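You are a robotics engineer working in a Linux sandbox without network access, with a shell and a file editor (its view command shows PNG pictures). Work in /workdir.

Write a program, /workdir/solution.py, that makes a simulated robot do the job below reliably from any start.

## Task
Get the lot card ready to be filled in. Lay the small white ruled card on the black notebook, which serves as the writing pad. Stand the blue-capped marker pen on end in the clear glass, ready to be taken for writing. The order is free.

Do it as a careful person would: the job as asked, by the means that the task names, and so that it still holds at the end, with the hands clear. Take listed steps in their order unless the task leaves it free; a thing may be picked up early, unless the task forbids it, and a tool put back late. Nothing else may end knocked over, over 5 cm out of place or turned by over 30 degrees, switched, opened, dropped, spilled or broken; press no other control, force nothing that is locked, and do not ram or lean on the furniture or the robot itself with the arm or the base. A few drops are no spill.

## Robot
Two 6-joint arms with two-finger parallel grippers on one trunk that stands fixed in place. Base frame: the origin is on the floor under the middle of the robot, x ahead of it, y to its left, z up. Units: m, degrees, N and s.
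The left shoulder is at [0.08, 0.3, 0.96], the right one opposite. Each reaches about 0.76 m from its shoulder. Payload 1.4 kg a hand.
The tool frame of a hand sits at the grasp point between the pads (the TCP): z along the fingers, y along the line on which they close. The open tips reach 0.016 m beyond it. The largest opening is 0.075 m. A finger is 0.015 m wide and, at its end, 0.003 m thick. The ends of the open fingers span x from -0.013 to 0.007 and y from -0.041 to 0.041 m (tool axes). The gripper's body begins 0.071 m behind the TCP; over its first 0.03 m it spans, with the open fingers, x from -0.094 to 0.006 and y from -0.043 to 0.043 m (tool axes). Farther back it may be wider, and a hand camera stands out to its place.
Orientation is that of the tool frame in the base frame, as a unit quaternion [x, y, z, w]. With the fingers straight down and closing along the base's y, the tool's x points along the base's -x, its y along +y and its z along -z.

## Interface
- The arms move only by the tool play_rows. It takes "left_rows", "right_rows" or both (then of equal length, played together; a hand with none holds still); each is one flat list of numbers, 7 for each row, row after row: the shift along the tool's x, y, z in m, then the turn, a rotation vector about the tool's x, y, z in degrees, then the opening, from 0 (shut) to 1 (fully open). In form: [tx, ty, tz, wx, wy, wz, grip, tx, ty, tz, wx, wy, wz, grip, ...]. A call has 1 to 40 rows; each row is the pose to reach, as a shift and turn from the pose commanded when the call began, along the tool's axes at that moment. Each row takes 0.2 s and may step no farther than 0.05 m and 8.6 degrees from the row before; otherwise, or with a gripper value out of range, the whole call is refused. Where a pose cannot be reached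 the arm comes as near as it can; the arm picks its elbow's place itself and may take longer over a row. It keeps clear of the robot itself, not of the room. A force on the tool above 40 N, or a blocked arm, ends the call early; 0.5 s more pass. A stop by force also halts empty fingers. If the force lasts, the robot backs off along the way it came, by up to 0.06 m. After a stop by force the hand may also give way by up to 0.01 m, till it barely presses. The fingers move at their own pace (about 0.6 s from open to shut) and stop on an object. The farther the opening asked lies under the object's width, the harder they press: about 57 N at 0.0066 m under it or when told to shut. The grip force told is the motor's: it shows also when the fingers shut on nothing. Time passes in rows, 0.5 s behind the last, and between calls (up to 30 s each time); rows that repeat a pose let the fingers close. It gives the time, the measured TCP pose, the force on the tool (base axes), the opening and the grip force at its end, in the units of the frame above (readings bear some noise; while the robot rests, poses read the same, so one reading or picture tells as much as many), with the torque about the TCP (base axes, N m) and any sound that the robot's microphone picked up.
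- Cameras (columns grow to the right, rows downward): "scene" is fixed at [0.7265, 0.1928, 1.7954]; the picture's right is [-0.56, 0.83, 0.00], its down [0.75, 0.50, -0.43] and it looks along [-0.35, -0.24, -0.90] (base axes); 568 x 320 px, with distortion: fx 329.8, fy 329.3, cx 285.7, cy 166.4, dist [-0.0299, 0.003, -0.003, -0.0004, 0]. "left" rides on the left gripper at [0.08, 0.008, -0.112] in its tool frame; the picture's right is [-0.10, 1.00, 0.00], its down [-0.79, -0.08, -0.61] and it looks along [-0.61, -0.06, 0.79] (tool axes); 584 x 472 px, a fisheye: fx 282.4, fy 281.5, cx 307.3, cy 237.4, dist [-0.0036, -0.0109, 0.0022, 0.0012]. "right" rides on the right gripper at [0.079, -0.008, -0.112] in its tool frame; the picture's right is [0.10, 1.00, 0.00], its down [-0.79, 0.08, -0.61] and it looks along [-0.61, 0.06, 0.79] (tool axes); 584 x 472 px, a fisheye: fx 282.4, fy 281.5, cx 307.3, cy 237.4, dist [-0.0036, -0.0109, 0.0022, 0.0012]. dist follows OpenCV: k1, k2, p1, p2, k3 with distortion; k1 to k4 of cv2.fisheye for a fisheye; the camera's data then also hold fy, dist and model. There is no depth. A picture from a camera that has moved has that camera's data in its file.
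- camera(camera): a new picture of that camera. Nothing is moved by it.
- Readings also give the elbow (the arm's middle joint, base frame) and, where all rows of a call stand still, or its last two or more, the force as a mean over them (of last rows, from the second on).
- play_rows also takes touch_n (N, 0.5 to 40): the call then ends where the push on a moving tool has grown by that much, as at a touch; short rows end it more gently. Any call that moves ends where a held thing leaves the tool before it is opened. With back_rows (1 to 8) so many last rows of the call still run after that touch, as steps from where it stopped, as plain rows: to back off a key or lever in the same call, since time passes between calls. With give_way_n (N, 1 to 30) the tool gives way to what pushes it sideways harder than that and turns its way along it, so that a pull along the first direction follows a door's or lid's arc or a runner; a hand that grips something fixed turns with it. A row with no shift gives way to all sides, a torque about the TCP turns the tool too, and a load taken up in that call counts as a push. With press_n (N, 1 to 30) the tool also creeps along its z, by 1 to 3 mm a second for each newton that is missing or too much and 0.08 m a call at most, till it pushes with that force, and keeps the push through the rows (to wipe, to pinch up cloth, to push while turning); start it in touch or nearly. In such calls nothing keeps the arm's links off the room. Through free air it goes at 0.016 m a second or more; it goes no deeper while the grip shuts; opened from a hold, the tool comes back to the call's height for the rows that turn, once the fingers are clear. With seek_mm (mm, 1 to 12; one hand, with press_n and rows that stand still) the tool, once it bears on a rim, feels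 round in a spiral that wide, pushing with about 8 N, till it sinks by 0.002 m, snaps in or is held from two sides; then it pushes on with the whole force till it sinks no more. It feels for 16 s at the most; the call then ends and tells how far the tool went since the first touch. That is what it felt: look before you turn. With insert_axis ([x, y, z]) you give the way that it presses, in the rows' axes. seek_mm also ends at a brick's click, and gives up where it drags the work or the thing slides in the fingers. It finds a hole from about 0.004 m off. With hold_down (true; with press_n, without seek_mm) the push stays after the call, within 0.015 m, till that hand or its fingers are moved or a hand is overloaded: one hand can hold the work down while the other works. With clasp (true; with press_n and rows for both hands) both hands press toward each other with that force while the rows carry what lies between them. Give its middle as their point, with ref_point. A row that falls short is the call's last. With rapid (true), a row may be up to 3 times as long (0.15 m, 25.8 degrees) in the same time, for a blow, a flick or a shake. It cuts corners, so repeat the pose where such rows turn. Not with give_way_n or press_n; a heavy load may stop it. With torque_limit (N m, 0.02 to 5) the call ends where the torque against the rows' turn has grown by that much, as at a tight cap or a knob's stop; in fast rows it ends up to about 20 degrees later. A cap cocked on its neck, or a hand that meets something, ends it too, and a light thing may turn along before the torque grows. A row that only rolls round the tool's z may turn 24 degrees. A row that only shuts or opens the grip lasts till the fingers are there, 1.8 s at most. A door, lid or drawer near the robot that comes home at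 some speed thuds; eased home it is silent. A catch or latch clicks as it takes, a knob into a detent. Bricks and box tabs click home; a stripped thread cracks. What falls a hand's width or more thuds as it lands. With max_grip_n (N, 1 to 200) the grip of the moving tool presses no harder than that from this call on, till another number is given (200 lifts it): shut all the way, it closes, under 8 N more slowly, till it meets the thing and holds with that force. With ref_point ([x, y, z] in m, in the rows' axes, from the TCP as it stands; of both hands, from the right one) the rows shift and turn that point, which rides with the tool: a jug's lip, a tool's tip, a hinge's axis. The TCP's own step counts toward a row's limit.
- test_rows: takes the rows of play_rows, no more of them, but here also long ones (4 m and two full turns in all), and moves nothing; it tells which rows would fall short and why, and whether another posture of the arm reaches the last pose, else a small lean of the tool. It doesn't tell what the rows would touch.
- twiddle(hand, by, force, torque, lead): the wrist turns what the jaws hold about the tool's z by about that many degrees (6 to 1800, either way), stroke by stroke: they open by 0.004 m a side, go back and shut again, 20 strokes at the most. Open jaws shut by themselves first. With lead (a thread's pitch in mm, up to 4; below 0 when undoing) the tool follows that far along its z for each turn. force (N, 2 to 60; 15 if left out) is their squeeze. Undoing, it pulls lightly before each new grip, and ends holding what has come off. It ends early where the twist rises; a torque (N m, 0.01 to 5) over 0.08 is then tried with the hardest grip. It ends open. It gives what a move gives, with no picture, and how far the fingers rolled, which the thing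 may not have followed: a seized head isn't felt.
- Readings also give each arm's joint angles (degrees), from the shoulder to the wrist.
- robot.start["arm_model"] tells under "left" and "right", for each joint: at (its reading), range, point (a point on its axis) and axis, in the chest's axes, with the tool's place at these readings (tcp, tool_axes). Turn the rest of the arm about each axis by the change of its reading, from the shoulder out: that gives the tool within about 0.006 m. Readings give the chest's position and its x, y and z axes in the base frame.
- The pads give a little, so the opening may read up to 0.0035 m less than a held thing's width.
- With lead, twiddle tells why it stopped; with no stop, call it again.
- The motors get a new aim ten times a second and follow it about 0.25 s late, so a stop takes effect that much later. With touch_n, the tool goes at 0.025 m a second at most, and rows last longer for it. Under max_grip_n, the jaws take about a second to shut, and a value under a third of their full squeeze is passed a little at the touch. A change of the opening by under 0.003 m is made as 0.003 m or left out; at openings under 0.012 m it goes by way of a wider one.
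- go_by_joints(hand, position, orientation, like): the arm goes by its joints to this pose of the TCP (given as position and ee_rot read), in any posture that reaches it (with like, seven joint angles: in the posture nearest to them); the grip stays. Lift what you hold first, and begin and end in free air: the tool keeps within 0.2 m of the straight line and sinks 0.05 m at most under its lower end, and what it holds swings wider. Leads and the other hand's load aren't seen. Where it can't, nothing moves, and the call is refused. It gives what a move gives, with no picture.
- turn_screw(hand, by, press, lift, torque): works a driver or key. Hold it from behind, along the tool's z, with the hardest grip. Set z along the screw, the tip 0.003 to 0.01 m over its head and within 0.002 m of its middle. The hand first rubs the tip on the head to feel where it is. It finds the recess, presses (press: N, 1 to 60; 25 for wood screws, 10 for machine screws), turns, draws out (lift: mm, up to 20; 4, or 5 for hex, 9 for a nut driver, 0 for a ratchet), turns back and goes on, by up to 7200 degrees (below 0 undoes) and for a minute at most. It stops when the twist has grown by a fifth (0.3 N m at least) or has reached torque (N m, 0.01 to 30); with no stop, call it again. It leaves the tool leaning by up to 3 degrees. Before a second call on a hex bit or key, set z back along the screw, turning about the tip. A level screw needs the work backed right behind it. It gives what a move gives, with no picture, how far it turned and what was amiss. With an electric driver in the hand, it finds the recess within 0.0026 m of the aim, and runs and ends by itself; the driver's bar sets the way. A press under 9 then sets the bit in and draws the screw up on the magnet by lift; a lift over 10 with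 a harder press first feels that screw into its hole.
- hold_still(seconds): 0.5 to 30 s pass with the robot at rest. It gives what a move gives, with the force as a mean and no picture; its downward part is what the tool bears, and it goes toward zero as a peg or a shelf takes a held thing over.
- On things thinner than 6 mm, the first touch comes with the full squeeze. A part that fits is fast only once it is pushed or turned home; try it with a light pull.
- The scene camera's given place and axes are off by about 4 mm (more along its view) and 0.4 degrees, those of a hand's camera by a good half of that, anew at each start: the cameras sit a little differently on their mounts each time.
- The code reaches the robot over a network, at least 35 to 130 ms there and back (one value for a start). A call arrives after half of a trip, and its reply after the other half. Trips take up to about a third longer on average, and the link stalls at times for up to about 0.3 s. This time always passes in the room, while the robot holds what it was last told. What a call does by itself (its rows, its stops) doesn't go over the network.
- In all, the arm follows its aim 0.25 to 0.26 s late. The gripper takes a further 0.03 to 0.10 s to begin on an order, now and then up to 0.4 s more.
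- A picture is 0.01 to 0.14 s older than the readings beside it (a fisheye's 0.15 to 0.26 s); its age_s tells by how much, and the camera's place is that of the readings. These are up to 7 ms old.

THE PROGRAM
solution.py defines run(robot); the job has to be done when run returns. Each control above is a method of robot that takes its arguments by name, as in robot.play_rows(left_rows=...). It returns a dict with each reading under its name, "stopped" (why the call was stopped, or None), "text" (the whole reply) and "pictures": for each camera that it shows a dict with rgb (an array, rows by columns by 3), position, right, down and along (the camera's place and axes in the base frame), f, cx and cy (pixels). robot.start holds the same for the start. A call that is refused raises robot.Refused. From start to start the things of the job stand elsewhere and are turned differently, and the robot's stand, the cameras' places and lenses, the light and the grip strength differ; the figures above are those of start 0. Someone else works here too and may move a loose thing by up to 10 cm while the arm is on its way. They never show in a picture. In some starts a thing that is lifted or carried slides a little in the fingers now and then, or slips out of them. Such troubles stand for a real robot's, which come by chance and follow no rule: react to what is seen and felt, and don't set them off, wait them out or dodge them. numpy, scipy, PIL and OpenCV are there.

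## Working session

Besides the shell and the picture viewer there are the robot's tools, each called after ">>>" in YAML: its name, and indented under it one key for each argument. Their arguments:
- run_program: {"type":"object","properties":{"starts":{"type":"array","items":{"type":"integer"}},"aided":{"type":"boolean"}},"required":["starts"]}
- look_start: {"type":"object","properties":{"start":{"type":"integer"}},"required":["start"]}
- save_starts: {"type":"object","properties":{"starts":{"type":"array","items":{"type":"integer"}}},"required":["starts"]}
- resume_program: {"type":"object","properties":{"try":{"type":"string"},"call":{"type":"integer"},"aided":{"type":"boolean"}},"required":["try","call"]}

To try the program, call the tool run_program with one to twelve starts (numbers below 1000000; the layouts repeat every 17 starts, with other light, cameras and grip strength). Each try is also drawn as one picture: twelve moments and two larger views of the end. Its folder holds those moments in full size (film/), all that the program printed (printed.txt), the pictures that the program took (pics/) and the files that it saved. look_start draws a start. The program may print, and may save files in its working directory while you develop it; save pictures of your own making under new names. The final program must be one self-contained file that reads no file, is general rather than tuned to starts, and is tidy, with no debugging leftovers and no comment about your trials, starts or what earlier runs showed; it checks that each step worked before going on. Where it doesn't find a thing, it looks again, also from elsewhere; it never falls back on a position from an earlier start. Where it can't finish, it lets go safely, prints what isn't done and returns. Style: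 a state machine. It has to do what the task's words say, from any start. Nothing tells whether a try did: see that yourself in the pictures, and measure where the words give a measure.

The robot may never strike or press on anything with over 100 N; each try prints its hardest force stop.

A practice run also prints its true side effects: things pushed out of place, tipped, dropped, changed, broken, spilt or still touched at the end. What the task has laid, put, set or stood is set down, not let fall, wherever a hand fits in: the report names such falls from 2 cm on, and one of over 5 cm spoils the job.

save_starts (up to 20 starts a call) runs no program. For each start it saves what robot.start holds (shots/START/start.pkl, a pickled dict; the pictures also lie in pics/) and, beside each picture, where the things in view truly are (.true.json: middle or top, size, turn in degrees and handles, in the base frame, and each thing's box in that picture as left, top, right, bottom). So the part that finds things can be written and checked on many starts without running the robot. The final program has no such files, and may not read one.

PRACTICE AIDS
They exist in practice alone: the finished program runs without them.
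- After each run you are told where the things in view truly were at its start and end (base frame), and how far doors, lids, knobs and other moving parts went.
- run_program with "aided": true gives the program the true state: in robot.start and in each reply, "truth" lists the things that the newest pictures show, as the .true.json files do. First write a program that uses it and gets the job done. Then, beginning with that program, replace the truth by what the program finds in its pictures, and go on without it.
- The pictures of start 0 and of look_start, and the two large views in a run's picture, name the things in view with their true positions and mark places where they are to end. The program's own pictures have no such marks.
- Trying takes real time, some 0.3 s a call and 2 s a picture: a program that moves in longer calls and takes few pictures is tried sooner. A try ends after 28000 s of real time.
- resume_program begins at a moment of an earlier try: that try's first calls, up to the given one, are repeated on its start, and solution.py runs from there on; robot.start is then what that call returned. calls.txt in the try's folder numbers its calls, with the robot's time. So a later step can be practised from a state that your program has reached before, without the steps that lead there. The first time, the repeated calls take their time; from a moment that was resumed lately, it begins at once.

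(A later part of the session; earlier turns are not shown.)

```bash
cd /workdir && cat src/35_plan.py
```

```text
# ---------------------------------------------------------------- planning

# The frame of a card that is held by its faces (ahead, left, face), in the tool frame.
PLATE = np.array([[0.0, 1.0, 0.0], [0.0, 0.0, 1.0], [1.0, 0.0, 0.0]])


@dataclass
class Plan:
    """A pose of the tool, what it costs, and how a thing taken there lies in the hand."""
    cost: float = np.inf
    p: np.ndarray = None
    frame: np.ndarray = None
    hold: object = None

    @property
    def possible(self):
        return np.isfinite(self.cost)


def load_of(hold):
    """Spheres in the tool frame that stand for a held marker, a held card, or nothing."""
    if isinstance(hold, MarkerHold):
        marks = np.linspace(0.006, MARKER_LENGTH - 0.006, 7)
        return np.c_[hold.foot - np.outer(marks, hold.way), np.full(7, MARKER_RADIUS)]
    if hold:
        return np.c_[np.vstack([hold.corners(CARD), hold.middle + CARD_OUTLINE.points @ rot(2, hold.heading).T]) @ PLATE.T,
                     np.full(4 + len(CARD_OUTLINE.points), 0.002)]
    return np.zeros((0, 4))


def pinch(heading, dip):
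    """Tool frame with one finger over the other, pointing ahead and dipping below the level."""
    return rot(2, heading) @ rot(1, dip) @ PLATE.T


def tip_drop(frame, width):
    """How far the lowest point of the fingertips lies under the TCP, given the width over both tips."""
    slope = frame[..., 2, :]
    return -TIP * slope[..., 2] + 0.004 * np.abs(slope[..., 0]) + width / 2 * np.abs(slope[..., 1])


def pose_cost(hand, bench, p, frame, gap, opening=None):
    """Strain of the arm at these poses; infinite out of reach or too near to something."""
    q = hand.kin.joints(p, frame)
    cost = hand.strain(q)
    fine = np.isfinite(cost)
    cost[fine] += np.where(hand.clearance(q[fine], bench, opening) > gap, 0, np.inf)
    return cost


def plan_standing(hand, bench, hold):
    """How to stand a held marker on the floor of the glass, as upright as the arm allows."""
    heading, side_lean, fore_lean = grid(degrees(-180, 175, 5), degrees(-6, 6, 6), np.radians([0, -5, 5, -10, 10, -16, 16]))
    frame = rot(2, heading) @ rot(0, side_lean) @ rot(1, fore_lean + np.pi - np.arctan2(hold.way[0], hold.way[2]))
    shaft = -frame @ hold.way
    floor = bench.glass.middle - (GLASS_HEIGHT - GLASS_FLOOR) * (UP + shaft * [0.5, 0.5, 0])
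    p = floor - frame @ hold.foot
    q = hand.kin.joints(p, frame)
    cost = hand.strain(q) + 60 * (side_lean ** 2 + fore_lean ** 2)
    fine = np.isfinite(cost)
    p, frame, shaft, cost = p[fine], frame[fine], shaft[fine], cost[fine]
    if not fine.any():
        return Plan()
    fingers = p[:, None] + hand.FINGER[:, :3] @ np.swapaxes(frame, 1, 2) - bench.glass.middle
    from_rim = np.hypot(np.hypot(fingers[..., 0], fingers[..., 1]) - GLASS_RADIUS, np.maximum(fingers[..., 2], 0))
    cost += 400 * np.maximum(0.01 - (from_rim - hand.FINGER[:, 3]).min(1), 0)
    cost += pose_cost(hand, bench, p, frame, 0.012) + pose_cost(hand, bench, p + OVER_GLASS * shaft, frame, 0.03)
    best = cost.argmin()
    return Plan(cost[best], p[best], frame[best], hold)


def plan_marker_grasp(hand, bench):
    """How to take the lying marker near one end, the cap if it may be, so that it can be stood in the glass."""
    marker, rest = bench.marker, replace(bench, marker=None)
    best = Plan()
    by_cap, bank = grid([True, False], degrees(-25, 25, 5))
    heading = marker.heading + np.pi * by_cap
    spot = marker.middle - along(heading) * (MARKER_LENGTH / 2 - MARKER_HOLD)
    for roll, slope in zip(*grid([0, np.pi], degrees(-20, 55, 5))):
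        frame = rot(2, heading) @ rot(0, bank) @ aim(0, slope, roll)
        sink = (tip_drop(frame, 2 * MARKER_RADIUS + 0.006) - MARKER_RADIUS) / -frame[:, 2, 2]
        p = spot - sink[:, None] * frame[..., 2]
        cost = (pose_cost(hand, rest, p, frame, 0.008) + pose_cost(hand, rest, p + 0.025 * UP, frame, 0.008, MARKER_OPENING)
                + pose_cost(hand, rest, p + OVER_MARKER * UP, frame, 0.015, MARKER_OPENING)
                + 30 * bank ** 2 + 2 * (slope - 0.45) ** 2 + 2 * ~by_cap)
        k = cost.argmin()
        if cost[k] < best.cost:
            hold = MarkerHold(sink[k] * UP, along(heading[k]) @ frame[k], MARKER_LENGTH - MARKER_HOLD, by_cap[k])
            plan = Plan(cost[k] + plan_standing(hand, rest, hold).cost, p[k], frame[k], hold)
            best = min(best, plan, key=lambda plan: plan.cost)
    return best


def spare_places(bench, points):
    """Level shifts for a thing that is put down again, and their costs: it is to lie near, on the bench and clear of the rest."""
    x, y = grid(*[np.linspace(-0.1, 0.1, 11)] * 2)
    shifts = np.c_[x, y, 0 * x]
    moved = points + shifts[:, None]
    room = np.minimum(bench.distance_from_things(moved), bench.depth(moved)).min(1)
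    return shifts, 20 * np.hypot(x, y) + 200 * np.maximum(0.04 - room, 0)


def plan_marker_return(hand, bench, grasp, hold):
    """The way down to near where the marker lay: an arc that levels it, should it have swung down in the fingers."""
    way = grasp.frame @ grasp.hold.way
    droop = np.linspace(min(np.arccos(min(hold.way @ grasp.hold.way, 1)) + 0.4, np.pi / 2), 0, 12)[:, None]
    arc = grasp.p + hold.length * (way * (1 - np.cos(droop)) + UP * np.sin(droop))
    arc = np.vstack([arc[0] + 0.02 * UP, arc])
    line = grasp.p + np.outer(np.linspace(0, MARKER_LENGTH, 8) - MARKER_HOLD, way)
    shifts, cost = spare_places(bench, line)
    cost += pose_cost(hand, bench, arc + shifts[:, None], grasp.frame, 0.005).mean(1)
    if bench.card:
        cost += 3 * (bench.card.outside(line + shifts[:, None], CARD).min(1) < 0.02)
    if not np.isfinite(cost.min()):
        raise StepFailed("there is no room to put the marker back")
    return arc + shifts[cost.argmin()]


def card_reach(card, points, way):
    """How far the card goes on, in a level direction, from points on it."""
    local, heading = ((x @ rot(2, card.heading))[..., :2] for x in (points - card.middle, way))
    return np.min((CARD / 2 - local * np.sign(heading)) / np.maximum(np.abs(heading), 1e-6), -1)


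def stroke_room(bench, card, tips, way, follow):
    """How far fingertips can go one way before they skid off a card that follows them only in part, or off the bench."""
    on_card = (card_reach(card, tips, way) - TIP_MARGIN) / (1 - follow)
    return np.minimum(on_card, (bench.depth(tips) - TIP_MARGIN) / max(-way[0], 1e-6))


def plan_stroke(hand, bench, shift):
    """Where and how to press the shut fingers on the card to draw it along.

    It follows best under the broad side of a steep fingertip. The hold is the share of the way that it follows."""
    card, way, length = bench.card, unit(shift), np.linalg.norm(shift)
    styles = np.array([(tilt, roll, follow) for tilt in (14, 21, 28, 34) for roll, follow in ((-90, 0.7), (0, 0.55), (90, 0.7))]
                      + [(58, -90, 0.3), (58, 90, 0.3)])
    a, b, swing, style = grid(np.linspace(-1, 1, 5), np.linspace(-1, 1, 3), degrees(-30, 30, 15), np.arange(len(styles)))
    tilt, roll, follow = styles[style].T
    tips = card.middle + (np.c_[a, b, 0 * a] * np.r_[CARD / 2 - TIP_MARGIN - 0.005, 0]) @ rot(2, card.heading).T
    stroke = np.minimum(stroke_room(bench, card, tips, way, follow), length / follow)
    frame = aim(hand.radial(tips) + swing, np.radians(tilt), np.radians(roll))
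    p = tips - frame[..., 2] * TIP * [1, 1, 0] + tip_drop(frame, 0.004)[:, None] * UP
    hidden = np.maximum(((tips - card.middle) * frame[..., 0]).sum(1), 0)
    cost = (2 * swing ** 2 + 10 * (0.7 - follow) + 0.4 * (a ** 2 + b ** 2) + 6 * (1 - stroke * follow / length) + 20 * hidden
            + np.where((stroke > 0.004) & (bench.depth(tips) > TIP_MARGIN), 0, np.inf))
    for part in np.linspace(0, 1, 4):
        k = np.flatnonzero(np.isfinite(cost))
        place = p[k] + part * stroke[k, None] * way
        cost[k] += (pose_cost(hand, bench, place, frame[k], 0.012) + pose_cost(hand, bench, place + OVER_CARD * UP, frame[k], 0.008, 0.0)) / 4
    best = cost.argmin()
    return Plan(cost[best], p[best], frame[best], follow[best])


def overhanging_place(bench, card, y):
    """Where the card's middle must lie to overhang the edge far enough, yet safely."""
    rest = np.clip(card_reach(card, card.middle, along(np.pi)) - 0.034, CARD_REST, 0.03)
    return np.array([bench.edge[0] + bench.edge[1] * y + rest, y, bench.top + CARD_THICKNESS])


def plan_card_grasp(hand, bench, card):
    """How to get the open fingers round the part of the card that overhangs the edge."""
    heading, dip, aside = grid(degrees(-20, 45, 5), degrees(8, 24, 4), np.arange(-0.02, 0.021, 0.01))
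    way, across = along(heading), along(heading + np.pi / 2)
    line = card.middle + aside[:, None] * across
    near = np.min([card_reach(card, line + side * across, -way) for side in (-0.005, 0.005)], 0)
    free = (bench.depth(line) + EDGE_GAP + 0.007 * np.abs(way[:, 1])) / way[:, 0]
    bite = np.minimum(near - free, 0.024)
    frame = pinch(heading, dip)
    under_edge = line - near[:, None] * way - UNDER_CARD * UP
    p = under_edge + frame[..., 2] * (bite - TIP)[:, None] + frame[..., 1] * CARD_OPENING / 2
    cost = (pose_cost(hand, bench, p, frame, 0.01) + pose_cost(hand, bench, p - BEFORE_CARD * way, frame, 0.01)
            + 15 * dip ** 2 + 30 * np.abs(aside) + np.where(bite > 0.012, 150 * (0.024 - bite), np.inf))
    k = cost.argmin()
    return Plan(cost[k], p[k], frame[k], Thing(np.array([near[k] - bite[k] + TIP, -aside[k], 0.0]), card.heading - heading[k]))


def heel_of(hold):
    """How far a held card reaches ahead of the TCP."""
    return hold.corners(CARD)[:, 0].max()


def closing_path(plan, card):
    """Places and openings by which the lower finger raises the card's near edge till both fingers lie flat on it."""
    far, way = heel_of(plan.hold), unit(plan.frame[:, 2] * [1, 1, 0])
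    heel = card.middle + rot(2, heading_of(way)) @ [far - plan.hold.middle[0], -plan.hold.middle[1], 0]
    return np.linspace(plan.p, heel - far * plan.frame[:, 2], 9)[1:], np.linspace(CARD_OPENING, 0, 9)[1:]


def plan_card_lift(hand, bench, p, way):
    """The pose to which the pinched card is lifted: in over the bench, as far as there is room."""
    frame = pinch(heading_of(way), 0.35)
    places = p + 0.05 * UP + np.outer(np.linspace(0, 0.05, 6), way)
    corners = places[:, None] + hand.load[:, :3] @ frame.T
    room = np.minimum.accumulate(bench.distance_from_things(corners).min(1))
    return places[max((room > 0.015).sum() - 1, 0)], frame


def plan_route(hand, bench):
    """The next stop of the card on a free way to a place where the hand can take it, and whether it is the last."""
    card = bench.card
    outline = np.vstack([CARD_OUTLINE.points @ rot(2, card.heading).T, card.corners(CARD) - card.middle])
    needed = min(0.015, bench.distance_from_things(card.middle + outline).min() - 0.001)
    best = np.inf, None, False
    for y in np.arange(-0.2, 0.4, 0.02):
        goal = overhanging_place(bench, card, y)
        grasp = plan_card_grasp(hand, bench, Thing(goal, card.heading))
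        for via in (goal, np.r_[max(card.middle[0], goal[0] + 0.03), goal[1:]], np.r_[goal[0] + 0.03, card.middle[1:]]):
            way = np.vstack([np.linspace(card.middle, via, 12)[1:], np.linspace(via, goal, 12)])
            squeeze = max(needed - bench.distance_from_things(way[:, None] + outline).min(), 0)
            cost = (grasp.cost + 8 * (level_distance(card.middle, via) + level_distance(via, goal))
                    + 2 * (via is not goal) + 600 * squeeze)
            if cost < best[0] and (via is goal or level_distance(card.middle, via) > 0.015):
                best = cost, via, via is goal
    if best[1] is None:
        raise StepFailed("there is no place at the edge where the card can be taken")
    return best[1:]


def laying_path(hold, middle, heading):
    """Poses and openings that lay a held card with its middle on a point.

    The far edge touches down first; then the opening jaws lower the near edge on the lower finger."""
    way = along(heading)
    far = heel_of(hold)
    near = hold.middle[0] - card_reach(hold, hold.middle * [1, 0, 0], along(np.pi))
    heel = middle + rot(2, heading) @ [far - hold.middle[0], -hold.middle[1], 0]
    part = np.linspace(0, 1, 9)
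    dip, opening = LAY_DIP + (LEAVE_DIP - LAY_DIP) * part, 0.03 * part
    last_slope = np.arcsin(np.clip(((TIP - near) * np.sin(LEAVE_DIP) + 0.002) / (far - near), 0, np.sin(LAY_DIP)))
    edge = heel - (far - near) * (rot(2, heading) @ rot(1, LAY_DIP + (last_slope - LAY_DIP) * part))[..., 0]
    frame = pinch(heading, dip)
    p = edge - frame[..., 2] * near + frame[..., 1] * opening[:, None] / 2
    out = p[-1] - np.outer(np.linspace(0, 1, 6)[1:], way * (TIP - near + 0.012))
    return np.vstack([p, out]), np.vstack([frame, [frame[-1]] * 5]), np.r_[opening, [opening[-1]] * 5]


def plan_laying(hand, bench, hold, place):
    """The laying path that suits the arm and squares the card best with the place, or None."""
    best, chosen = np.inf, None
    for heading in degrees(-30, 60, 5):
        p, frame, opening = laying_path(hold, place.middle, heading)
        cost = (pose_cost(hand, bench, p, frame, 0.003).mean() + 0.5 * (heading - 0.2) ** 2
                + np.sin(heading + hold.heading - place.heading) ** 2)
        if cost < best:
            best, chosen = cost, (p, frame, opening)
    return chosen
```

```bash
cd /workdir && cat src/40_job.py | head -270
```

```text
# ---------------------------------------------------------------- the job

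class State(Enum):
    SURVEY = auto()
    SEARCH = auto()
    CALIBRATE = auto()
    INSPECT_GLASS = auto()
    TAKE_MARKER = auto()
    STAND_MARKER = auto()
    SLIDE_CARD = auto()
    TAKE_CARD = auto()
    LAY_CARD = auto()
    CENTRE_CARD = auto()
    RECOVER = auto()
    FINISH = auto()


class Job:
    """Each state is the method of the same name and returns the next state."""

    VISITS = {State.SEARCH: 5, State.CALIBRATE: 6, State.INSPECT_GLASS: 12, State.TAKE_MARKER: 12,
              State.SLIDE_CARD: 16, State.TAKE_CARD: 20, State.CENTRE_CARD: 3, State.RECOVER: 40}
    CALIBRATION_VIEWS = [(25, 45, -70), (-20, 15, -30), (0, 40, 60), (0, 30, 0)]    # swing, tilt, roll in degrees
    CLOSE_VIEWS = [(0, 20, 0), (25, 30, -40), (-25, 30, 40)]

    def __init__(self, robot):
        self.robot = robot
        self.left, self.right = Hand(robot, "left"), Hand(robot, "right")
        self.hand = self.right          # the one at work; the other is parked
        self.bench = Bench()
        self.visits = Counter()
        self.missing = []               # things that the last look at the bench did not show
        self.grasp = None               # how and where the held thing was taken
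        self.hold = None                # how it lies in the hand now
        self.put_backs = 0              # tries to put it down again
        self.way_out = None             # shift that frees the hand from where it works
        self.marker_done = self.marker_just_seen = self.card_done = False

    def run(self):
        state = State.SURVEY
        while state is not State.FINISH:
            if not self.may(state):
                state = State.FINISH if state is State.RECOVER else State.SURVEY
                continue
            self.visits[state] += 1
            try:
                state = getattr(self, state.name.lower())()
            except (StepFailed, self.robot.Refused) as trouble:
                print(f"{state.name}: {trouble}")
                self.hand.misses.append(self.hand.q)
                state = State.RECOVER
        if not self.marker_done:
            print("Not done: the marker does not stand in the glass.")
        if not self.card_done:
            print("Not done: the card does not lie on the notebook.")

    def may(self, *states):
        return all(self.visits[state] < self.VISITS.get(state, np.inf) for state in states)

    def take_up(self, grasp):
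        """Note how a thing has been taken, or with None that the hand is empty."""
        self.grasp = grasp
        self.now_holds(grasp and grasp.hold)

    def now_holds(self, hold):
        self.hold, self.hand.load = hold, load_of(hold)

    # ---- looking

    def use(self, hand):
        """Park the other hand, or with None both."""
        for other in (self.hand, self.left, self.right):
            if other is not hand:
                other.park(self.bench)
        self.hand = hand or self.hand
        return hand

    def picture(self, hand=None):
        camera = hand.side if hand else "scene"
        return View(self.robot.camera(camera=camera)["pictures"][camera], hand)

    def look(self, target, wish, distance=0.24):
        self.hand.travel(self.hand.viewpoint(target, self.bench, wish, distance), self.bench)
        return self.picture(self.hand)

    def find(self, name, view, near, reach):
        """A thing in a view, on the bench or, for the card and the marker, on the notebook; or None."""
        finder = FINDERS[name]
        thing = finder.find(view, np.r_[near[:2], self.bench.top + finder.height], reach)
        if name in ("card", "marker"):
            spot = thing.middle if thing else near
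            if self.bench.on_book(spot):
                return finder.find(view, self.bench.raised(spot, finder.height), 0.03) or thing
        return thing

    def locate(self, name):
        """Look at a thing closely, from elsewhere if need be. Returns the view that shows it."""
        guess = getattr(self.bench, name).middle
        for wish in self.CLOSE_VIEWS:
            view = self.look(guess, wish)
            thing = self.find(name, view, guess, 0.13)
            if thing:
                if name == "glass" and level_distance(thing.middle, guess) < 0.02:
                    thing.middle[:2] = (thing.middle[:2] + guess[:2]) / 2
                setattr(self.bench, name, thing)
                return view
        setattr(self.bench, name, None)
        raise StepFailed(f"the {name} is not where it was seen")

    def see_edge(self, view):
        y = self.bench.card.middle[1]
        edge = find_edge(view, self.bench.top, self.bench.edge, 0.015, (y - 0.17, y + 0.17))
        if edge and abs(edge[1] - self.bench.edge[1]) < 0.05:
            self.bench.edge = edge

    def survey(self):
        """Take stock with the scene camera and choose what to do next."""
        bench = self.bench
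        self.use(None)
        view = self.picture()
        bench.edge = find_edge(view, bench.top, (0.45, 0.0), 0.17, (-0.45, 0.45)) or bench.edge
        middle = np.array([(bench.edge[0] or 0.45) + 0.15, 0.0, 0.0])
        for name in FINDERS:
            thing = self.find(name, view, middle, (0.2, 0.6))
            if thing or name in ("card", "marker"):
                setattr(bench, name, thing)
        if self.marker_done:
            bench.marker = None
            self.marker_done = self.marker_just_seen or standing_likeness([view], bench.glass) > 0.5
        self.marker_just_seen = False
        self.missing = [name for name in FINDERS if getattr(bench, name) is None
                        and not (name == "marker" and bench.marker_stands)]
        return State.SEARCH if self.missing and self.may(State.SEARCH) else self.next_task()

    def search(self):
        """Look over the bench with the hand cameras, from high up, for what the scene camera missed."""
        bench = self.bench
        high = Bench(bench.top + 0.06, bench.edge)
        for hand, y in sorted([(self.right, -0.3), (self.right, -0.08), (self.left, 0.15), (self.left, 0.38)],
                              key=lambda stop: (stop[1] > 0) == ("glass" in self.missing or "marker" in self.missing)):
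            target = np.array([(bench.edge[0] or 0.45) + 0.14, y, bench.top])
            self.use(hand).travel(hand.viewpoint(target, high, (0, 20, 0), 0.33), high, gap=0.09)
            view = self.picture(hand)
            for name in list(self.missing):
                thing = self.find(name, view, target, (0.2, 0.22))
                if thing:
                    setattr(bench, name, thing)
                    self.missing.remove(name)
            if not self.missing:
                break
        return self.next_task()

    def next_task(self):
        bench = self.bench
        card_on_book = bool(bench.card) and bench.on_book(bench.card.middle)
        self.card_done = card_on_book and bench.book.outside(bench.card.corners(CARD), BOOK).max() < 0.002
        if bench.card and not (self.left.calibrated and self.right.calibrated) and self.may(State.CALIBRATE):
            return State.CALIBRATE
        if not self.marker_done and bench.glass and self.may(State.INSPECT_GLASS, State.TAKE_MARKER):
            if bench.marker or bench.marker_stands or self.visits[State.INSPECT_GLASS] == 0:
                return State.INSPECT_GLASS
        if card_on_book:
            return State.CENTRE_CARD if not self.card_done and self.may(State.CENTRE_CARD) else self.wind_up()
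        if bench.card and bench.book and self.may(State.SLIDE_CARD, State.TAKE_CARD):
            return State.TAKE_CARD if plan_card_grasp(self.left, bench, bench.card).possible else State.SLIDE_CARD
        return self.wind_up()

    def wind_up(self):
        self.use(None)
        return State.FINISH

    def calibrate(self):
        """Learn one arm's errors from the card, and line the arm up with the scene camera."""
        bench = self.bench
        first = not (self.left.calibrated or self.right.calibrated)
        hand = self.use(self.right if self.left.calibrated else self.left)
        views, sightings = [], []
        for wish in self.CALIBRATION_VIEWS:
            view = self.look(bench.card.middle, wish)
            seen, share = CARD_OUTLINE.fit(view, CARD_OUTLINE.search(view, bench.card.middle, 0.06))
            skew = wrap(seen.heading - bench.card.heading, np.pi)
            if share > 0.25 and abs(skew) < 0.3:
                views.append(view)
                sightings.append(Thing(seen.middle, bench.card.heading + skew))
        self.use(None)
        again = self.find("card", self.picture(), bench.card.middle, 0.13)
        if again and level_distance(again.middle, bench.card.middle) > 0.004:
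            raise StepFailed("the card was moved while the hand looked at it")
        fit = fit_arm(hand, views, sightings, bench.card, 0.01 if first else 0.003) if len(views) >= 3 else None
        if fit is None:
            raise StepFailed("the views of the card do not agree")
        hand.offset, hand.mount_error, card = fit
        if first:
            bench.top += card.middle[2] - bench.card.middle[2]
            bench.card.middle[2] = card.middle[2]
        hand.kin.base = hand.kin.base + bench.card.middle - card.middle
        hand.calibrated = True
        return State.SURVEY

    # ---- the marker

    def inspect_glass(self):
        """Find the glass closely, and see from two sides whether the marker stands in it."""
        bench = self.bench
        self.use(self.right)
        views = [self.locate("glass")]
        if bench.marker_stands or standing_likeness(views, bench.glass) > 0.5:
            bench.marker_stands = True
            views.append(self.look(bench.glass.middle, (30, 45, -30)))
            bench.marker_stands = standing_likeness(views, bench.glass) > 0.45
        self.marker_done = self.marker_just_seen = bench.marker_stands
        return State.TAKE_MARKER if bench.marker and not self.marker_done else State.SURVEY

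    def take_marker(self):
        bench = self.bench
        hand = self.use(min((self.right, self.left), key=lambda hand: plan_marker_grasp(hand, bench).cost - (hand is self.right)))
        self.locate("marker")
        plan = plan_marker_grasp(hand, bench)
        if not plan.possible:
            raise StepFailed("the marker cannot be taken as it lies")
        over = hand.kin.joints(plan.p + OVER_MARKER * UP, plan.frame)
        hand.travel(over, bench, MARKER_OPENING)
        hand.settle(over)
        if not marker_stays(self.picture(hand), bench.marker):
            return State.TAKE_MARKER
        self.way_out = OVER_MARKER * UP
        hand.go(plan.p - MARKER_PRESS * UP, plan.frame, 0.015)
        open_drop = tip_drop(plan.frame, MARKER_OPENING) - tip_drop(plan.frame, 2 * MARKER_RADIUS)
        if hand.pose[0][2] > plan.p[2] + open_drop + 0.011:
            raise StepFailed("a finger came down on something")
        hand.grip(0.0)
        if not self.holds_marker():
            raise StepFailed("the fingers missed the marker")
        hold = see_marker_hold(self.picture(hand).seen_from(*hand.pose), plan.hold, np.linspace(-0.08, 0.08, 81), [0.0])
        if not -0.018 < hold.length - plan.hold.length < 0.014:
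            raise StepFailed("the fingers are not at the end of the marker")
        self.take_up(replace(plan, hold=replace(plan.hold, length=(plan.hold.length + hold.length) / 2)))
        bench.marker = None
        hand.go(plan.p + OVER_MARKER * UP, plan.frame, 0.008)
        self.way_out = None
        self.see_marker(self.picture(hand))
        return State.STAND_MARKER

    def holds_marker(self):
        return self.hand.opening == 0 and abs(self.hand.width - 2 * MARKER_RADIUS) < 0.006

    def see_marker(self, view):
        """Check the held marker, which may have slid or swung down. Returns how far its foot has moved in the hand."""
        if not self.holds_marker():
            raise StepFailed("the marker has slipped out of the fingers")
        taken, before = self.grasp.hold, self.hold
        downward = -np.sign((self.grasp.frame @ np.cross([0, 1, 0], taken.way))[2])
        self.now_holds(see_marker_hold(view.seen_from(*self.hand.pose), taken, np.linspace(-0.01, 0.024, 18),
                                       downward * degrees(-6, 90, 1.5)))
        if np.linalg.norm(self.hold.foot - taken.foot) > 0.03:
            raise StepFailed("the marker has swung down in the fingers")
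        return np.linalg.norm(self.hold.foot - before.foot)

    def glass_stays(self, views):
        """True if the views show the glass in its place, False if elsewhere, None if they do not show it."""
        glass = self.bench.glass
        views = [view for view in views if unit(view.position - glass.middle)[2] > 0.35]
        rings = [RIM.search(view, glass.middle, 0.13) for view in views]
        ring, strength = max(rings, key=lambda found: found[1])
        here = max(RIM.search(view, glass.middle, 0.015)[1] for view in views)
        if strength > max(0.22, 1.3 * here) and level_distance(ring.middle, glass.middle) > 0.02:
            self.bench.glass = ring
            return False
```

```bash
cd /workdir && cat src/40_job.py | tail -n +271
```

```text
        return True if here > 0.18 else None

    def stand_marker(self):
        bench, hand = self.bench, self.hand
        looked_again, blocked = False, 0
        for _ in range(6):
            plan = plan_standing(hand, bench, self.hold)
            if not plan.possible:
                raise StepFailed("the glass is out of reach with this hold")
            shaft = -plan.frame @ plan.hold.way
            over = hand.kin.joints(plan.p + OVER_GLASS * shaft, plan.frame)
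            hand.travel(over, bench, step=0.025, gap=0.02)
            hand.settle(over, 0.003)
            view = self.picture(hand)
            slid = self.see_marker(view)
            stays = self.glass_stays([view, self.picture()])
            if stays is False or (stays is None and not looked_again):
                self.locate("glass")
                looked_again = True
            elif slid < 0.008:
                if self.lower_marker(plan, shaft):
                    bench.marker_stands = True
                    self.release(0.04, 0.07 * shaft)
                    return State.INSPECT_GLASS
                before = bench.glass.middle
                self.locate("glass")
                blocked += level_distance(bench.glass.middle, before) < 0.02
                if blocked > 1:
                    break
        raise StepFailed("the marker could not be brought into the glass")

    def lower_marker(self, plan, shaft):
        """Lower the marker till its foot bears on the floor of the glass; else take it out again."""
        hand = self.hand
        self.way_out = OVER_GLASS * shaft
        for height in (GLASS_HEIGHT - GLASS_FLOOR - 0.015, 0.02, 0.002, -0.004, -0.01, -0.016, -0.022, -0.028):
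            hand.go(plan.p + height * shaft, plan.frame, 0.015)
            reached = (hand.pose[0] - plan.p) @ shaft
            bears = reached > height + max(0.004, 0.12 * height)
            if bears:
                break
        if not self.holds_marker():
            raise StepFailed("the marker has slipped out of the fingers")
        if bears and reached < 0.028 and self.glass_stays([self.picture(hand), self.picture()]) is not False:
            return True
        hand.go(plan.p + OVER_GLASS * shaft, plan.frame)
        self.way_out = None
        return False

    # ---- the card

    def slide_card(self):
        """Draw the card towards the edge, till it overhangs."""
        stop, last = plan_route(self.left, self.bench)
        self.draw(lambda card: overhanging_place(self.bench, card, stop[1]) if last else stop)
        return State.TAKE_CARD if plan_card_grasp(self.left, self.bench, self.bench.card).possible else State.SLIDE_CARD

    def centre_card(self):
        self.draw(lambda card: self.bench.book.middle)
        return State.SURVEY

    def draw(self, goal_of):
        """Press a fingertip on the card and slide it to a goal, or as far as one stroke allows."""
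        bench = self.bench
        shift = (goal_of(bench.card) - bench.card.middle) * [1, 1, 0]
        hand, plan = min(((hand, plan_stroke(hand, bench, shift)) for hand in (self.left, self.right)),
                         key=lambda option: option[1].cost + (option[0] is self.right))
        if not plan.possible:
            raise StepFailed("the card is out of reach")
        self.use(hand).travel(hand.kin.joints(plan.p + OVER_CARD * UP, plan.frame), bench, 0.0)
        self.way_out = OVER_CARD * UP
        target = plan.p - CARD_PRESS * UP
        hand.go(target, plan.frame, 0.012)
        for pull in range(12):
            card, tip = self.see_pressed_card()
            rest = (goal_of(card) - card.middle) * [1, 1, 0]
            way, length = unit(rest), np.linalg.norm(rest)
            lag = max((target + plan.frame[:, 2] * TIP - tip) @ way, 0)
            room = stroke_room(bench, card, tip, way, 0.6 * plan.hold) - lag * (bench.depth(tip) < 0.04)
            if abs(rest[0]) < 0.003 and length < 0.012 or room < min(length, 0.008) or pull == 11:
                break
            target[2] = hand.pose[0][2] - CARD_PRESS
            ahead = target + way * min(length, room, 0.06)
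            if not np.isfinite(pose_cost(hand, bench, ahead[None] + CARD_PRESS * UP, plan.frame[None], 0.006)[0]):
                break
            hand.move(hand.straight(ahead, plan.frame, 0.012, (target, plan.frame)))
            target = ahead
        hand.relax(CARD_PRESS / 3)
        hand.withdraw(self.way_out, 0.015)
        self.way_out = None

    def see_pressed_card(self):
        """Find the card and the edge from the pressing hand, and check that the fingertip is on the card."""
        bench = self.bench
        p, frame = self.hand.pose
        tip = p + frame[:, 2] * TIP
        level = bench.raised(tip, CARD_THICKNESS)
        view = self.picture(self.hand)
        view.position = view.position + (level[2] - p[2] + tip_drop(frame, 0.004)) * UP
        guess = CARD_OUTLINE.search(view, level, 0.07, bench.card.heading + degrees(-30, 30, 5))
        card, share = CARD_OUTLINE.fit(view, guess)
        if share < 0.28 or card.outside(tip, CARD) > -0.003:
            raise StepFailed("the fingertip is not on the card")
        bench.card = card
        self.see_edge(view)
        return card, tip

    def take_card(self):
        bench, hand = self.bench, self.use(self.left)
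        self.see_edge(self.locate("card"))
        plan = plan_card_grasp(hand, bench, bench.card)
        if not plan.possible:
            return State.SLIDE_CARD
        way = unit(plan.frame[:, 2] * [1, 1, 0])
        before = hand.kin.joints(plan.p - BEFORE_CARD * way, plan.frame)
        hand.travel(before, bench, CARD_OPENING)
        hand.settle(before)
        self.way_out = -BEFORE_CARD * way
        hand.go(plan.p, plan.frame, 0.012)
        hand.settle(hand.kin.joints(plan.p, plan.frame))
        if np.linalg.norm(hand.pose[0] - plan.p) > 0.007:
            raise StepFailed("the fingers did not get round the card")
        places, openings = closing_path(plan, bench.card)
        hand.move(hand.kin.joints(places, plan.frame), openings)
        hand.grip(0.0, 2)
        self.take_up(plan)
        self.way_out = 0.04 * UP
        hand.go(*plan_card_lift(hand, bench, places[-1], way), 0.012)
        self.way_out = None
        self.see_held_card(self.picture())
        return State.LAY_CARD

    def see_held_card(self, view):
        """Check the held card in the scene. Returns how far it has moved in the hand."""
        hand, before = self.hand, self.hold
        p, frame = hand.pose
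        seen = CARD_OUTLINE.find(view.seen_from(p, frame @ PLATE), before.middle, 0.03)
        if seen and seen.outside(TIP * along(0.0), CARD) < 0.004:
            self.now_holds(seen)
        elif self.find("card", view, p, 0.25):
            self.take_up(None)
            raise StepFailed("the card is not in the fingers")
        return max(level_distance(self.hold.middle, before.middle),
                   CARD[1] / 2 * abs(wrap(self.hold.heading - before.heading, np.pi)))

    def book_stays(self, view):
        before = self.bench.book
        self.bench.book = self.find("book", view, before.middle, 0.13) or before
        return level_distance(self.bench.book.middle, before.middle) < 0.008

    def lay_card(self):
        for _ in range(5):
            path = self.bring_card(self.bench.book, 0.02)
            view = self.picture()
            if self.book_stays(view) & (self.see_held_card(view) < 0.008):
                self.hand.go(path[0][0], path[1][0], 0.008)
                if self.book_stays(self.picture()):
                    self.release_card(path)
                    return State.SURVEY
                self.hand.go(path[0][0] + 0.03 * UP, path[1][0])
        raise StepFailed("the card could not be brought onto the notebook")

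    def bring_card(self, place, height):
        """Carry the card to just over the start of its laying path, which is returned."""
        path = plan_laying(self.hand, self.bench, self.hold, place)
        if path is None:
            raise StepFailed("the place for the card is out of reach")
        over = self.hand.kin.joints(path[0][0] + height * UP, path[1][0])
        self.hand.travel(over, self.bench, gap=0.015)
        self.hand.settle(over)
        return path

    def release_card(self, path):
        hand, (p, frame, opening) = self.hand, path
        self.take_up(None)
        self.way_out = 0.04 * (UP - unit(frame[-1, :, 2] * [1, 1, 0]))
        hand.move(np.repeat(hand.kin.joints(p, frame), 2, 0), np.repeat(opening, 2))
        hand.go(p[-1] + self.way_out * [0.3, 0.3, 1], frame[-1])
        self.way_out = None

    # ---- trouble

    def recover(self):
        """Free the hand and put down whatever it still holds."""
        hand, way_out = self.hand, self.way_out
        self.way_out = None
        if way_out is not None:
            hand.relax()
            if self.hold is None and hand.width > 0.004:
                hand.grip(max(hand.opening, 0.04))
            hand.withdraw(way_out)
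        if isinstance(self.hold, MarkerHold) and hand.width < 0.004:
            self.take_up(None)
        if self.hold:
            self.put_backs += 1
            if self.put_backs > 3 or not self.may(State.RECOVER):
                self.let_go()
            elif isinstance(self.hold, MarkerHold):
                self.put_marker_back()
            else:
                self.put_card_back()
        self.put_backs = 0
        return State.SURVEY

    def put_marker_back(self):
        hand, frame = self.hand, self.grasp.frame
        arc = plan_marker_return(hand, self.bench, self.grasp, self.hold)
        hand.travel(hand.kin.joints(arc[0], frame), self.bench, step=0.025, gap=0.02)
        hand.move(hand.paced(hand.kin.joints(arc, frame), 0.012))
        self.release(0.035, OVER_MARKER * UP)

    def put_card_back(self):
        bench = self.bench
        self.see_held_card(self.picture())
        shifts, cost = spare_places(bench, bench.card.corners(CARD))
        path = self.bring_card(Thing(bench.raised(bench.card.middle + shifts[cost.argmin()], 0.0), bench.card.heading), 0.02)
        self.hand.go(path[0][0], path[1][0], 0.008)
        self.release_card(path)

    def let_go(self):
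        """The last resort: lower the hand as far as there is room before it opens."""
        hand = self.hand
        hand.withdraw(-max(hand.clearance(hand.q, self.bench, hand.opening), 0) * UP, 0.012)
        self.release(0.04, 0.05 * UP)

    def release(self, opening, way_out):
        """Open the fingers gently and draw the hand away."""
        hand = self.hand
        self.way_out = way_out
        hand.relax(0.001)
        self.take_up(None)
        hand.grip(opening, 6)
        hand.withdraw(way_out)
        self.way_out = None


def run(robot):
    Job(robot).run()
```

```bash
cd /workdir && cat src/27_calib.py src/30_hand.py
```

```text
def fit_arm(hand, views, sightings, card, height_doubt):
    """Fit the errors of an arm's joint readings and camera mount to several views of the card.

    The readings err by degrees, the fingertips only by millimetres, and each view has some backlash
    of its own. Returns both kinds of error and where the arm finds the card; None if the views disagree."""
    doubt = np.r_[np.full(6, np.radians(3)), np.full(3, 0.002), np.full(3, np.radians(0.25)),
                  0.007, 0.007, height_doubt, np.radians(0.7), 0.0005, np.full(6 * len(views), np.radians(0.2))]

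    def unpack(scaled):
        x = scaled * doubt
        places = [view.placed(x[:6] + backlash, x[6:12]) for view, backlash in zip(views, x[17:].reshape(-1, 6))]
        return Thing(card.middle + x[12:15], card.heading + x[15]), places, x[16]

    def residuals(scaled, rays):
        guess, places, blur = unpack(scaled)
        tips = hand.kin.pose(hand.home + np.outer([0, 1], scaled[:6] * doubt[:6]))[0]
        parts = [scaled, (tips[1] - tips[0]) / [0.003, 0.004, 0.002]]
        for (position, frame), (ray, sink, found) in zip(places, rays):
            way = ray @ frame.T
            edge = position + way * (guess.middle[2] - sink - position[2]) / way[:, 2:]
            parts.append(np.arcsinh((CARD_OUTLINE.misfit(edge, guess)[found] - blur) / 0.0005))
        return np.concatenate(parts)

    scaled = np.zeros(len(doubt))
    for reach in (0.016, 0.008, 0.003):
        rays = []
        for view, seen in zip(views, sightings):
            edge, found = CARD_OUTLINE.trace(view, seen, reach)
            rays.append((unit((edge - view.position) @ view.frame), seen.middle[2] - edge[:, 2:], found))
        scaled = least_squares(residuals, scaled, max_nfev=20, args=(rays,)).x
        guess, places, _ = unpack(scaled)
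        sightings = [guess] * len(views)
        for view, place in zip(views, places):
            view.position, view.frame = place
    if min(found.mean() for _, _, found in rays) < 0.6 or np.abs(scaled[17:]).max() > 4:
        return None
    return scaled[:6] * doubt[:6], scaled[6:12] * doubt[6:12], guess


# ---------------------------------------------------------------- moving a hand

class Hand:
    """One arm. Joint angles and poses are true ones: the readings plus the calibrated offsets."""

    FRICTION = np.radians([0.22, 0.6, 0.45, 0.3, 0.3, 0.25])    # by which each joint trails its aim
    PARKED = np.radians([-55, 12, 98, 52, 90, 0])
    BODY = np.array([[x, y, z, 0.004] for x in (-0.09, -0.044, 0.002) for y in (-0.041, 0, 0.041)
                     for z in (-0.075, -0.097)]
                    + [[-0.044, 0, -0.13, 0.035], [*CAMERA_PLACE, 0.022], [0.03, 0, -0.12, 0.015]])
    FINGER = np.array([[0, 0, 0.009, 0.007], [-0.008, 0, -0.008, 0.011], [-0.008, 0.006, -0.035, 0.012],
                       [-0.026, 0, -0.03, 0.012], [-0.012, 0.011, -0.058, 0.014], [-0.048, 0.004, -0.055, 0.014]])

    def __init__(self, robot, side):
        self.robot, self.side = robot, side
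        self.outward = 1 if side == "left" else -1
        self.kin = Kinematics(robot.start, side)
        self.nominal = Kinematics(robot.start, side)
        self.offset, self.mount_error = np.zeros(6), np.zeros(6)
        self.calibrated = False
        self.load = np.zeros((0, 4))    # spheres that stand for what is held, in the tool frame
        self.misses = []                # postures in which a step has failed
        self.take_readings(robot.start)
        self.home, self.command = self.reading.copy(), self.reading.copy()
        self.opening = min(self.width, MAX_OPENING)

    def take_readings(self, reply):
        self.reading = np.radians(reply[f"{self.side}_joint angles"])[Kinematics.JOINTS]
        self.width = reply[f"{self.side}_grip_width"]

    @property
    def q(self):
        return self.reading + self.offset

    @property
    def pose(self):
        return self.kin.pose(self.q)

    def radial(self, p):
        return heading_of(p - self.kin.base)

    def clearance(self, q, bench, opening=None):
        """Least gap between the hand and the bench; with an opening, fingers and load count too."""
        _, knuckle, wrist, p, frame = self.kin.chain(q)
        spheres = self.BODY
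        if opening is not None:
            finger = self.FINGER + [0, opening / 2, 0, 0]
            spheres = np.vstack([spheres, finger, finger * [1, -1, 1, 1], self.load])
        points = p[..., None, :] + spheres[:, :3] @ np.swapaxes(frame, -1, -2)
        gap = (bench.distance(points) - spheres[:, 3]).min(-1)
        return np.nan_to_num(np.minimum(gap, bench.distance(np.stack([knuckle, wrist])).min(0) - 0.045), nan=-1.0)

    def strain(self, q):
        """Cost of postures near a joint limit, with the arm nearly straight, or like ones that have failed."""
        margin = np.minimum(self.kin.margin(q), np.degrees(np.nan_to_num(q[..., 2])) - 22)
        tried = sum(0.3 * np.exp(-((q - miss) ** 2).sum(-1) / 0.3 ** 2) for miss in self.misses)
        return np.where(margin > 4, (np.maximum(22 - margin, 0) / 12) ** 2 + tried, np.inf)

    def play(self, path, opening=None, lead=True, **options):
        """Run through joint postures, one row each, and come to rest. Returns why the call was stopped, or None."""
        path = np.asarray(path) - self.offset
        if lead:
            path = path + self.leads(path)
        openings = np.broadcast_to(self.opening if opening is None else opening, len(path))
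        path, openings = (np.concatenate([x, x[-1:], x[-1:]]) for x in self.split_long_steps(path, openings))
        for first in range(0, len(path), 40):
            part, grips = path[first:first + 40], openings[first:first + 40]
            (p0, frame0), (p, frame) = self.kin.pose(self.command), self.kin.pose(part)
            turns = Rotation.from_matrix(frame0.T @ frame).as_rotvec(degrees=True)
            rows = np.c_[(p - p0) @ frame0, turns, np.clip(grips / MAX_OPENING, 0, 1)]
            reply = self.robot.play_rows(**{f"{self.side}_rows": rows.ravel().tolist()}, **options)
            self.take_readings(reply)
            self.command, self.opening = part[-1], float(grips[-1])
            if reply["stopped"] or "short" in reply["text"]:
                self.command = self.reading.copy()
                return reply["stopped"] or "the arm fell short"
        return None

    def leads(self, path):
        """How far the aim must lie ahead of each posture to make up for the joints' friction."""
        steps = np.diff(np.vstack([self.reading, path]), axis=0)
        lead = np.clip(self.command - self.reading, -self.FRICTION, self.FRICTION)
        leads = []
        for step in steps:
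            lead = np.clip(lead + 4 * step, -self.FRICTION, self.FRICTION)
            leads.append(lead)
        return np.array(leads)

    def split_long_steps(self, path, openings):
        starts = np.vstack([self.command, path[:-1]])
        (p0, frame0), (p, frame) = self.kin.pose(starts), self.kin.pose(path)
        turns = Rotation.from_matrix(np.swapaxes(frame0, 1, 2) @ frame).magnitude()
        counts = np.maximum(np.linalg.norm(p - p0, axis=1) / 0.046, turns / np.radians(8)).astype(int) + 1
        parts = [np.linspace(a, b, n + 1)[1:] for a, b, n in zip(starts, path, counts)]
        return np.vstack(parts), np.repeat(openings, counts)

    def move(self, path, opening=None, **options):
        stopped = self.play(path, opening, **options)
        if stopped:
            raise StepFailed(f"{self.side} hand: {stopped}")

    def paced(self, path, step):
        """Resample a fine path into rows of at most this length that begin and end gently."""
        p, frame = self.kin.pose(path)
        turns = Rotation.from_matrix(np.swapaxes(frame[:-1], 1, 2) @ frame[1:]).magnitude()
        lengths = np.maximum(np.linalg.norm(np.diff(p, axis=0), axis=1) / step, turns / np.radians(7))
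        way = np.r_[0, np.cumsum(lengths + 1e-9)]
        count = int(way[-1]) + 2
        pace = np.minimum(np.minimum(np.arange(1, count + 1), np.arange(count, 0, -1)), 2)
        marks = np.cumsum(pace) / pace.sum() * way[-1]
        return np.stack([np.interp(marks, way, joint) for joint in path.T], 1)

    def straight(self, p, frame=None, step=0.02, start=None):
        """Rows that take the TCP on a straight line to a pose."""
        p0, frame0 = self.pose if start is None else start
        t = np.linspace(0, 1, 25)[:, None]
        swing = Rotation.from_matrix((frame0 if frame is None else frame) @ frame0.T).as_rotvec()
        path = self.kin.joints(p0 + t * (p - p0), Rotation.from_rotvec(t * swing).as_matrix() @ frame0)
        if (self.kin.margin(path - self.offset)[1:] < 1).any():
            raise StepFailed(f"{self.side} hand: a straight move leaves the arm's reach")
        return self.paced(path, step)

    def upright(self, q, height):
        """Postures that raise the hand straight up from one."""
        p, frame = self.kin.pose(q)
        return np.vstack([q, self.kin.joints(p + np.outer(np.arange(0.01, height + 0.001, 0.01), UP), frame)])

    def travel(self, goal, bench, opening=None, step=0.04, gap=0.035):
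        """Go to a posture by the joints, arching over whatever is in the way; in tight places, up and down straight."""
        t = np.linspace(0, 1, 61)
        wide = max(self.opening, opening or 0)
        ends = self.clearance(np.array([self.q, goal]), bench, wide)
        for rise, fall in ((0, 0), (0.06, 0), (0, 0.06), (0.06, 0.06), (0.12, 0), (0.12, 0.06)):
            up, down = self.upright(self.q, rise), self.upright(goal, fall)[::-1]
            marks = np.r_[np.zeros(len(up) - 1), t, np.ones(len(down) - 1)]
            needed = np.minimum(gap, np.minimum(ends[0] + 0.1 * marks, ends[1] + 0.1 * (1 - marks)) - 0.004)
            if (self.kin.margin(np.vstack([up[1:], down[:-1]])) < 3).any():
                continue
            for lift in np.radians([0, 4, 8, 12, 17, 23, 30, 40]):
                ramp = min(0.25, lift)
                arch = up[-1] + np.outer(np.clip((t - ramp / 2) / (1 - ramp), 0, 1), down[0] - up[-1])
                arch[:, 1] -= lift * np.sin(np.pi / 2 * np.minimum(np.minimum(t, 1 - t) / 0.25, 1))
                path = np.vstack([up[:-1], arch, down[1:]])
                if (self.clearance(path, bench, wide) >= needed).all():
                    return self.move(self.paced(path, step), opening)
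        raise StepFailed(f"{self.side} hand: no clear way")

    def settle(self, goal, tolerance=0.002, tries=4):
        """Nudge each joint through its friction until the TCP is where the posture puts it."""
        for _ in range(tries):
            if np.linalg.norm(self.pose[0] - self.kin.pose(goal)[0]) < tolerance:
                return
            error, lag = goal - self.q, self.command - self.reading
            way = np.sign(error)
            lag = np.where(np.abs(error) > np.radians(0.07), way * np.clip(way * lag, 0.7 * self.FRICTION, 2.5 * self.FRICTION), lag)
            self.move([goal + lag], lead=False)

    def go(self, p, frame, step=0.02, opening=None):
        self.move(self.straight(p, frame, step), opening)

    def withdraw(self, shift, step=0.02):
        """Move straight by a shift, or by as much of it as the arm can."""
        p, frame = self.pose
        path = self.kin.joints(np.linspace(p, p + shift, 25), frame)
        count = 1 + np.cumprod(self.kin.margin(path[1:] - self.offset) > 1).sum()
        if count > 1:
            self.move(self.paced(path[:count], step))

    def relax(self, press=0.0):
        """Take the tension out of the soft joints, so that the hand does not spring on when it comes free."""
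        p, frame = self.pose
        self.move([self.kin.joints(p - press * UP, frame)], lead=False)

    def grip(self, opening, rows=4):
        """Open or shut the fingers gently, with the arm still."""
        self.move([self.command + self.offset] * rows, np.linspace(self.opening, opening, rows + 1)[1:], lead=False)

    def park(self, bench):
        goal = self.PARKED + self.offset
        if np.abs(goal - self.q).max() > np.radians(3):
            self.travel(goal, bench)

    def viewpoint(self, target, bench, wish, distance):
        """The posture nearest to a wished swing, tilt and roll from which the camera has a point in clear view."""
        swing, tilt, roll = np.radians(wish) * [self.outward, 1, self.outward]
        d_swing, d_tilt, d_roll, d_far = grid(degrees(-30, 30, 10), degrees(-20, 30, 10), degrees(-30, 30, 15),
                                              [0, 0.03, 0.06, 0.1, 0.15])
        frame = aim(self.radial(target) + swing + d_swing, tilt + d_tilt, roll + d_roll)
        sight = VIEW_PAST_LOAD if len(self.load) else CLEAR_VIEW
        p = target - (frame @ sight) * (distance + d_far)[:, None] - frame @ CAMERA_PLACE
        q = self.kin.joints(p, frame)
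        cost = self.strain(q) + 6 * (d_swing ** 2 + d_tilt ** 2 + d_roll ** 2) + 15 * d_far
        cost[self.clearance(q, bench, MAX_OPENING) < 0.035] = np.inf
        cost[self.clearance(q, Bench(bench.top, bench.edge), MAX_OPENING) < GLASS_HEIGHT + 0.01] = np.inf
        if not np.isfinite(cost.min()):
            raise StepFailed(f"{self.side} hand: no place to look from")
        return q[cost.argmin()]
```

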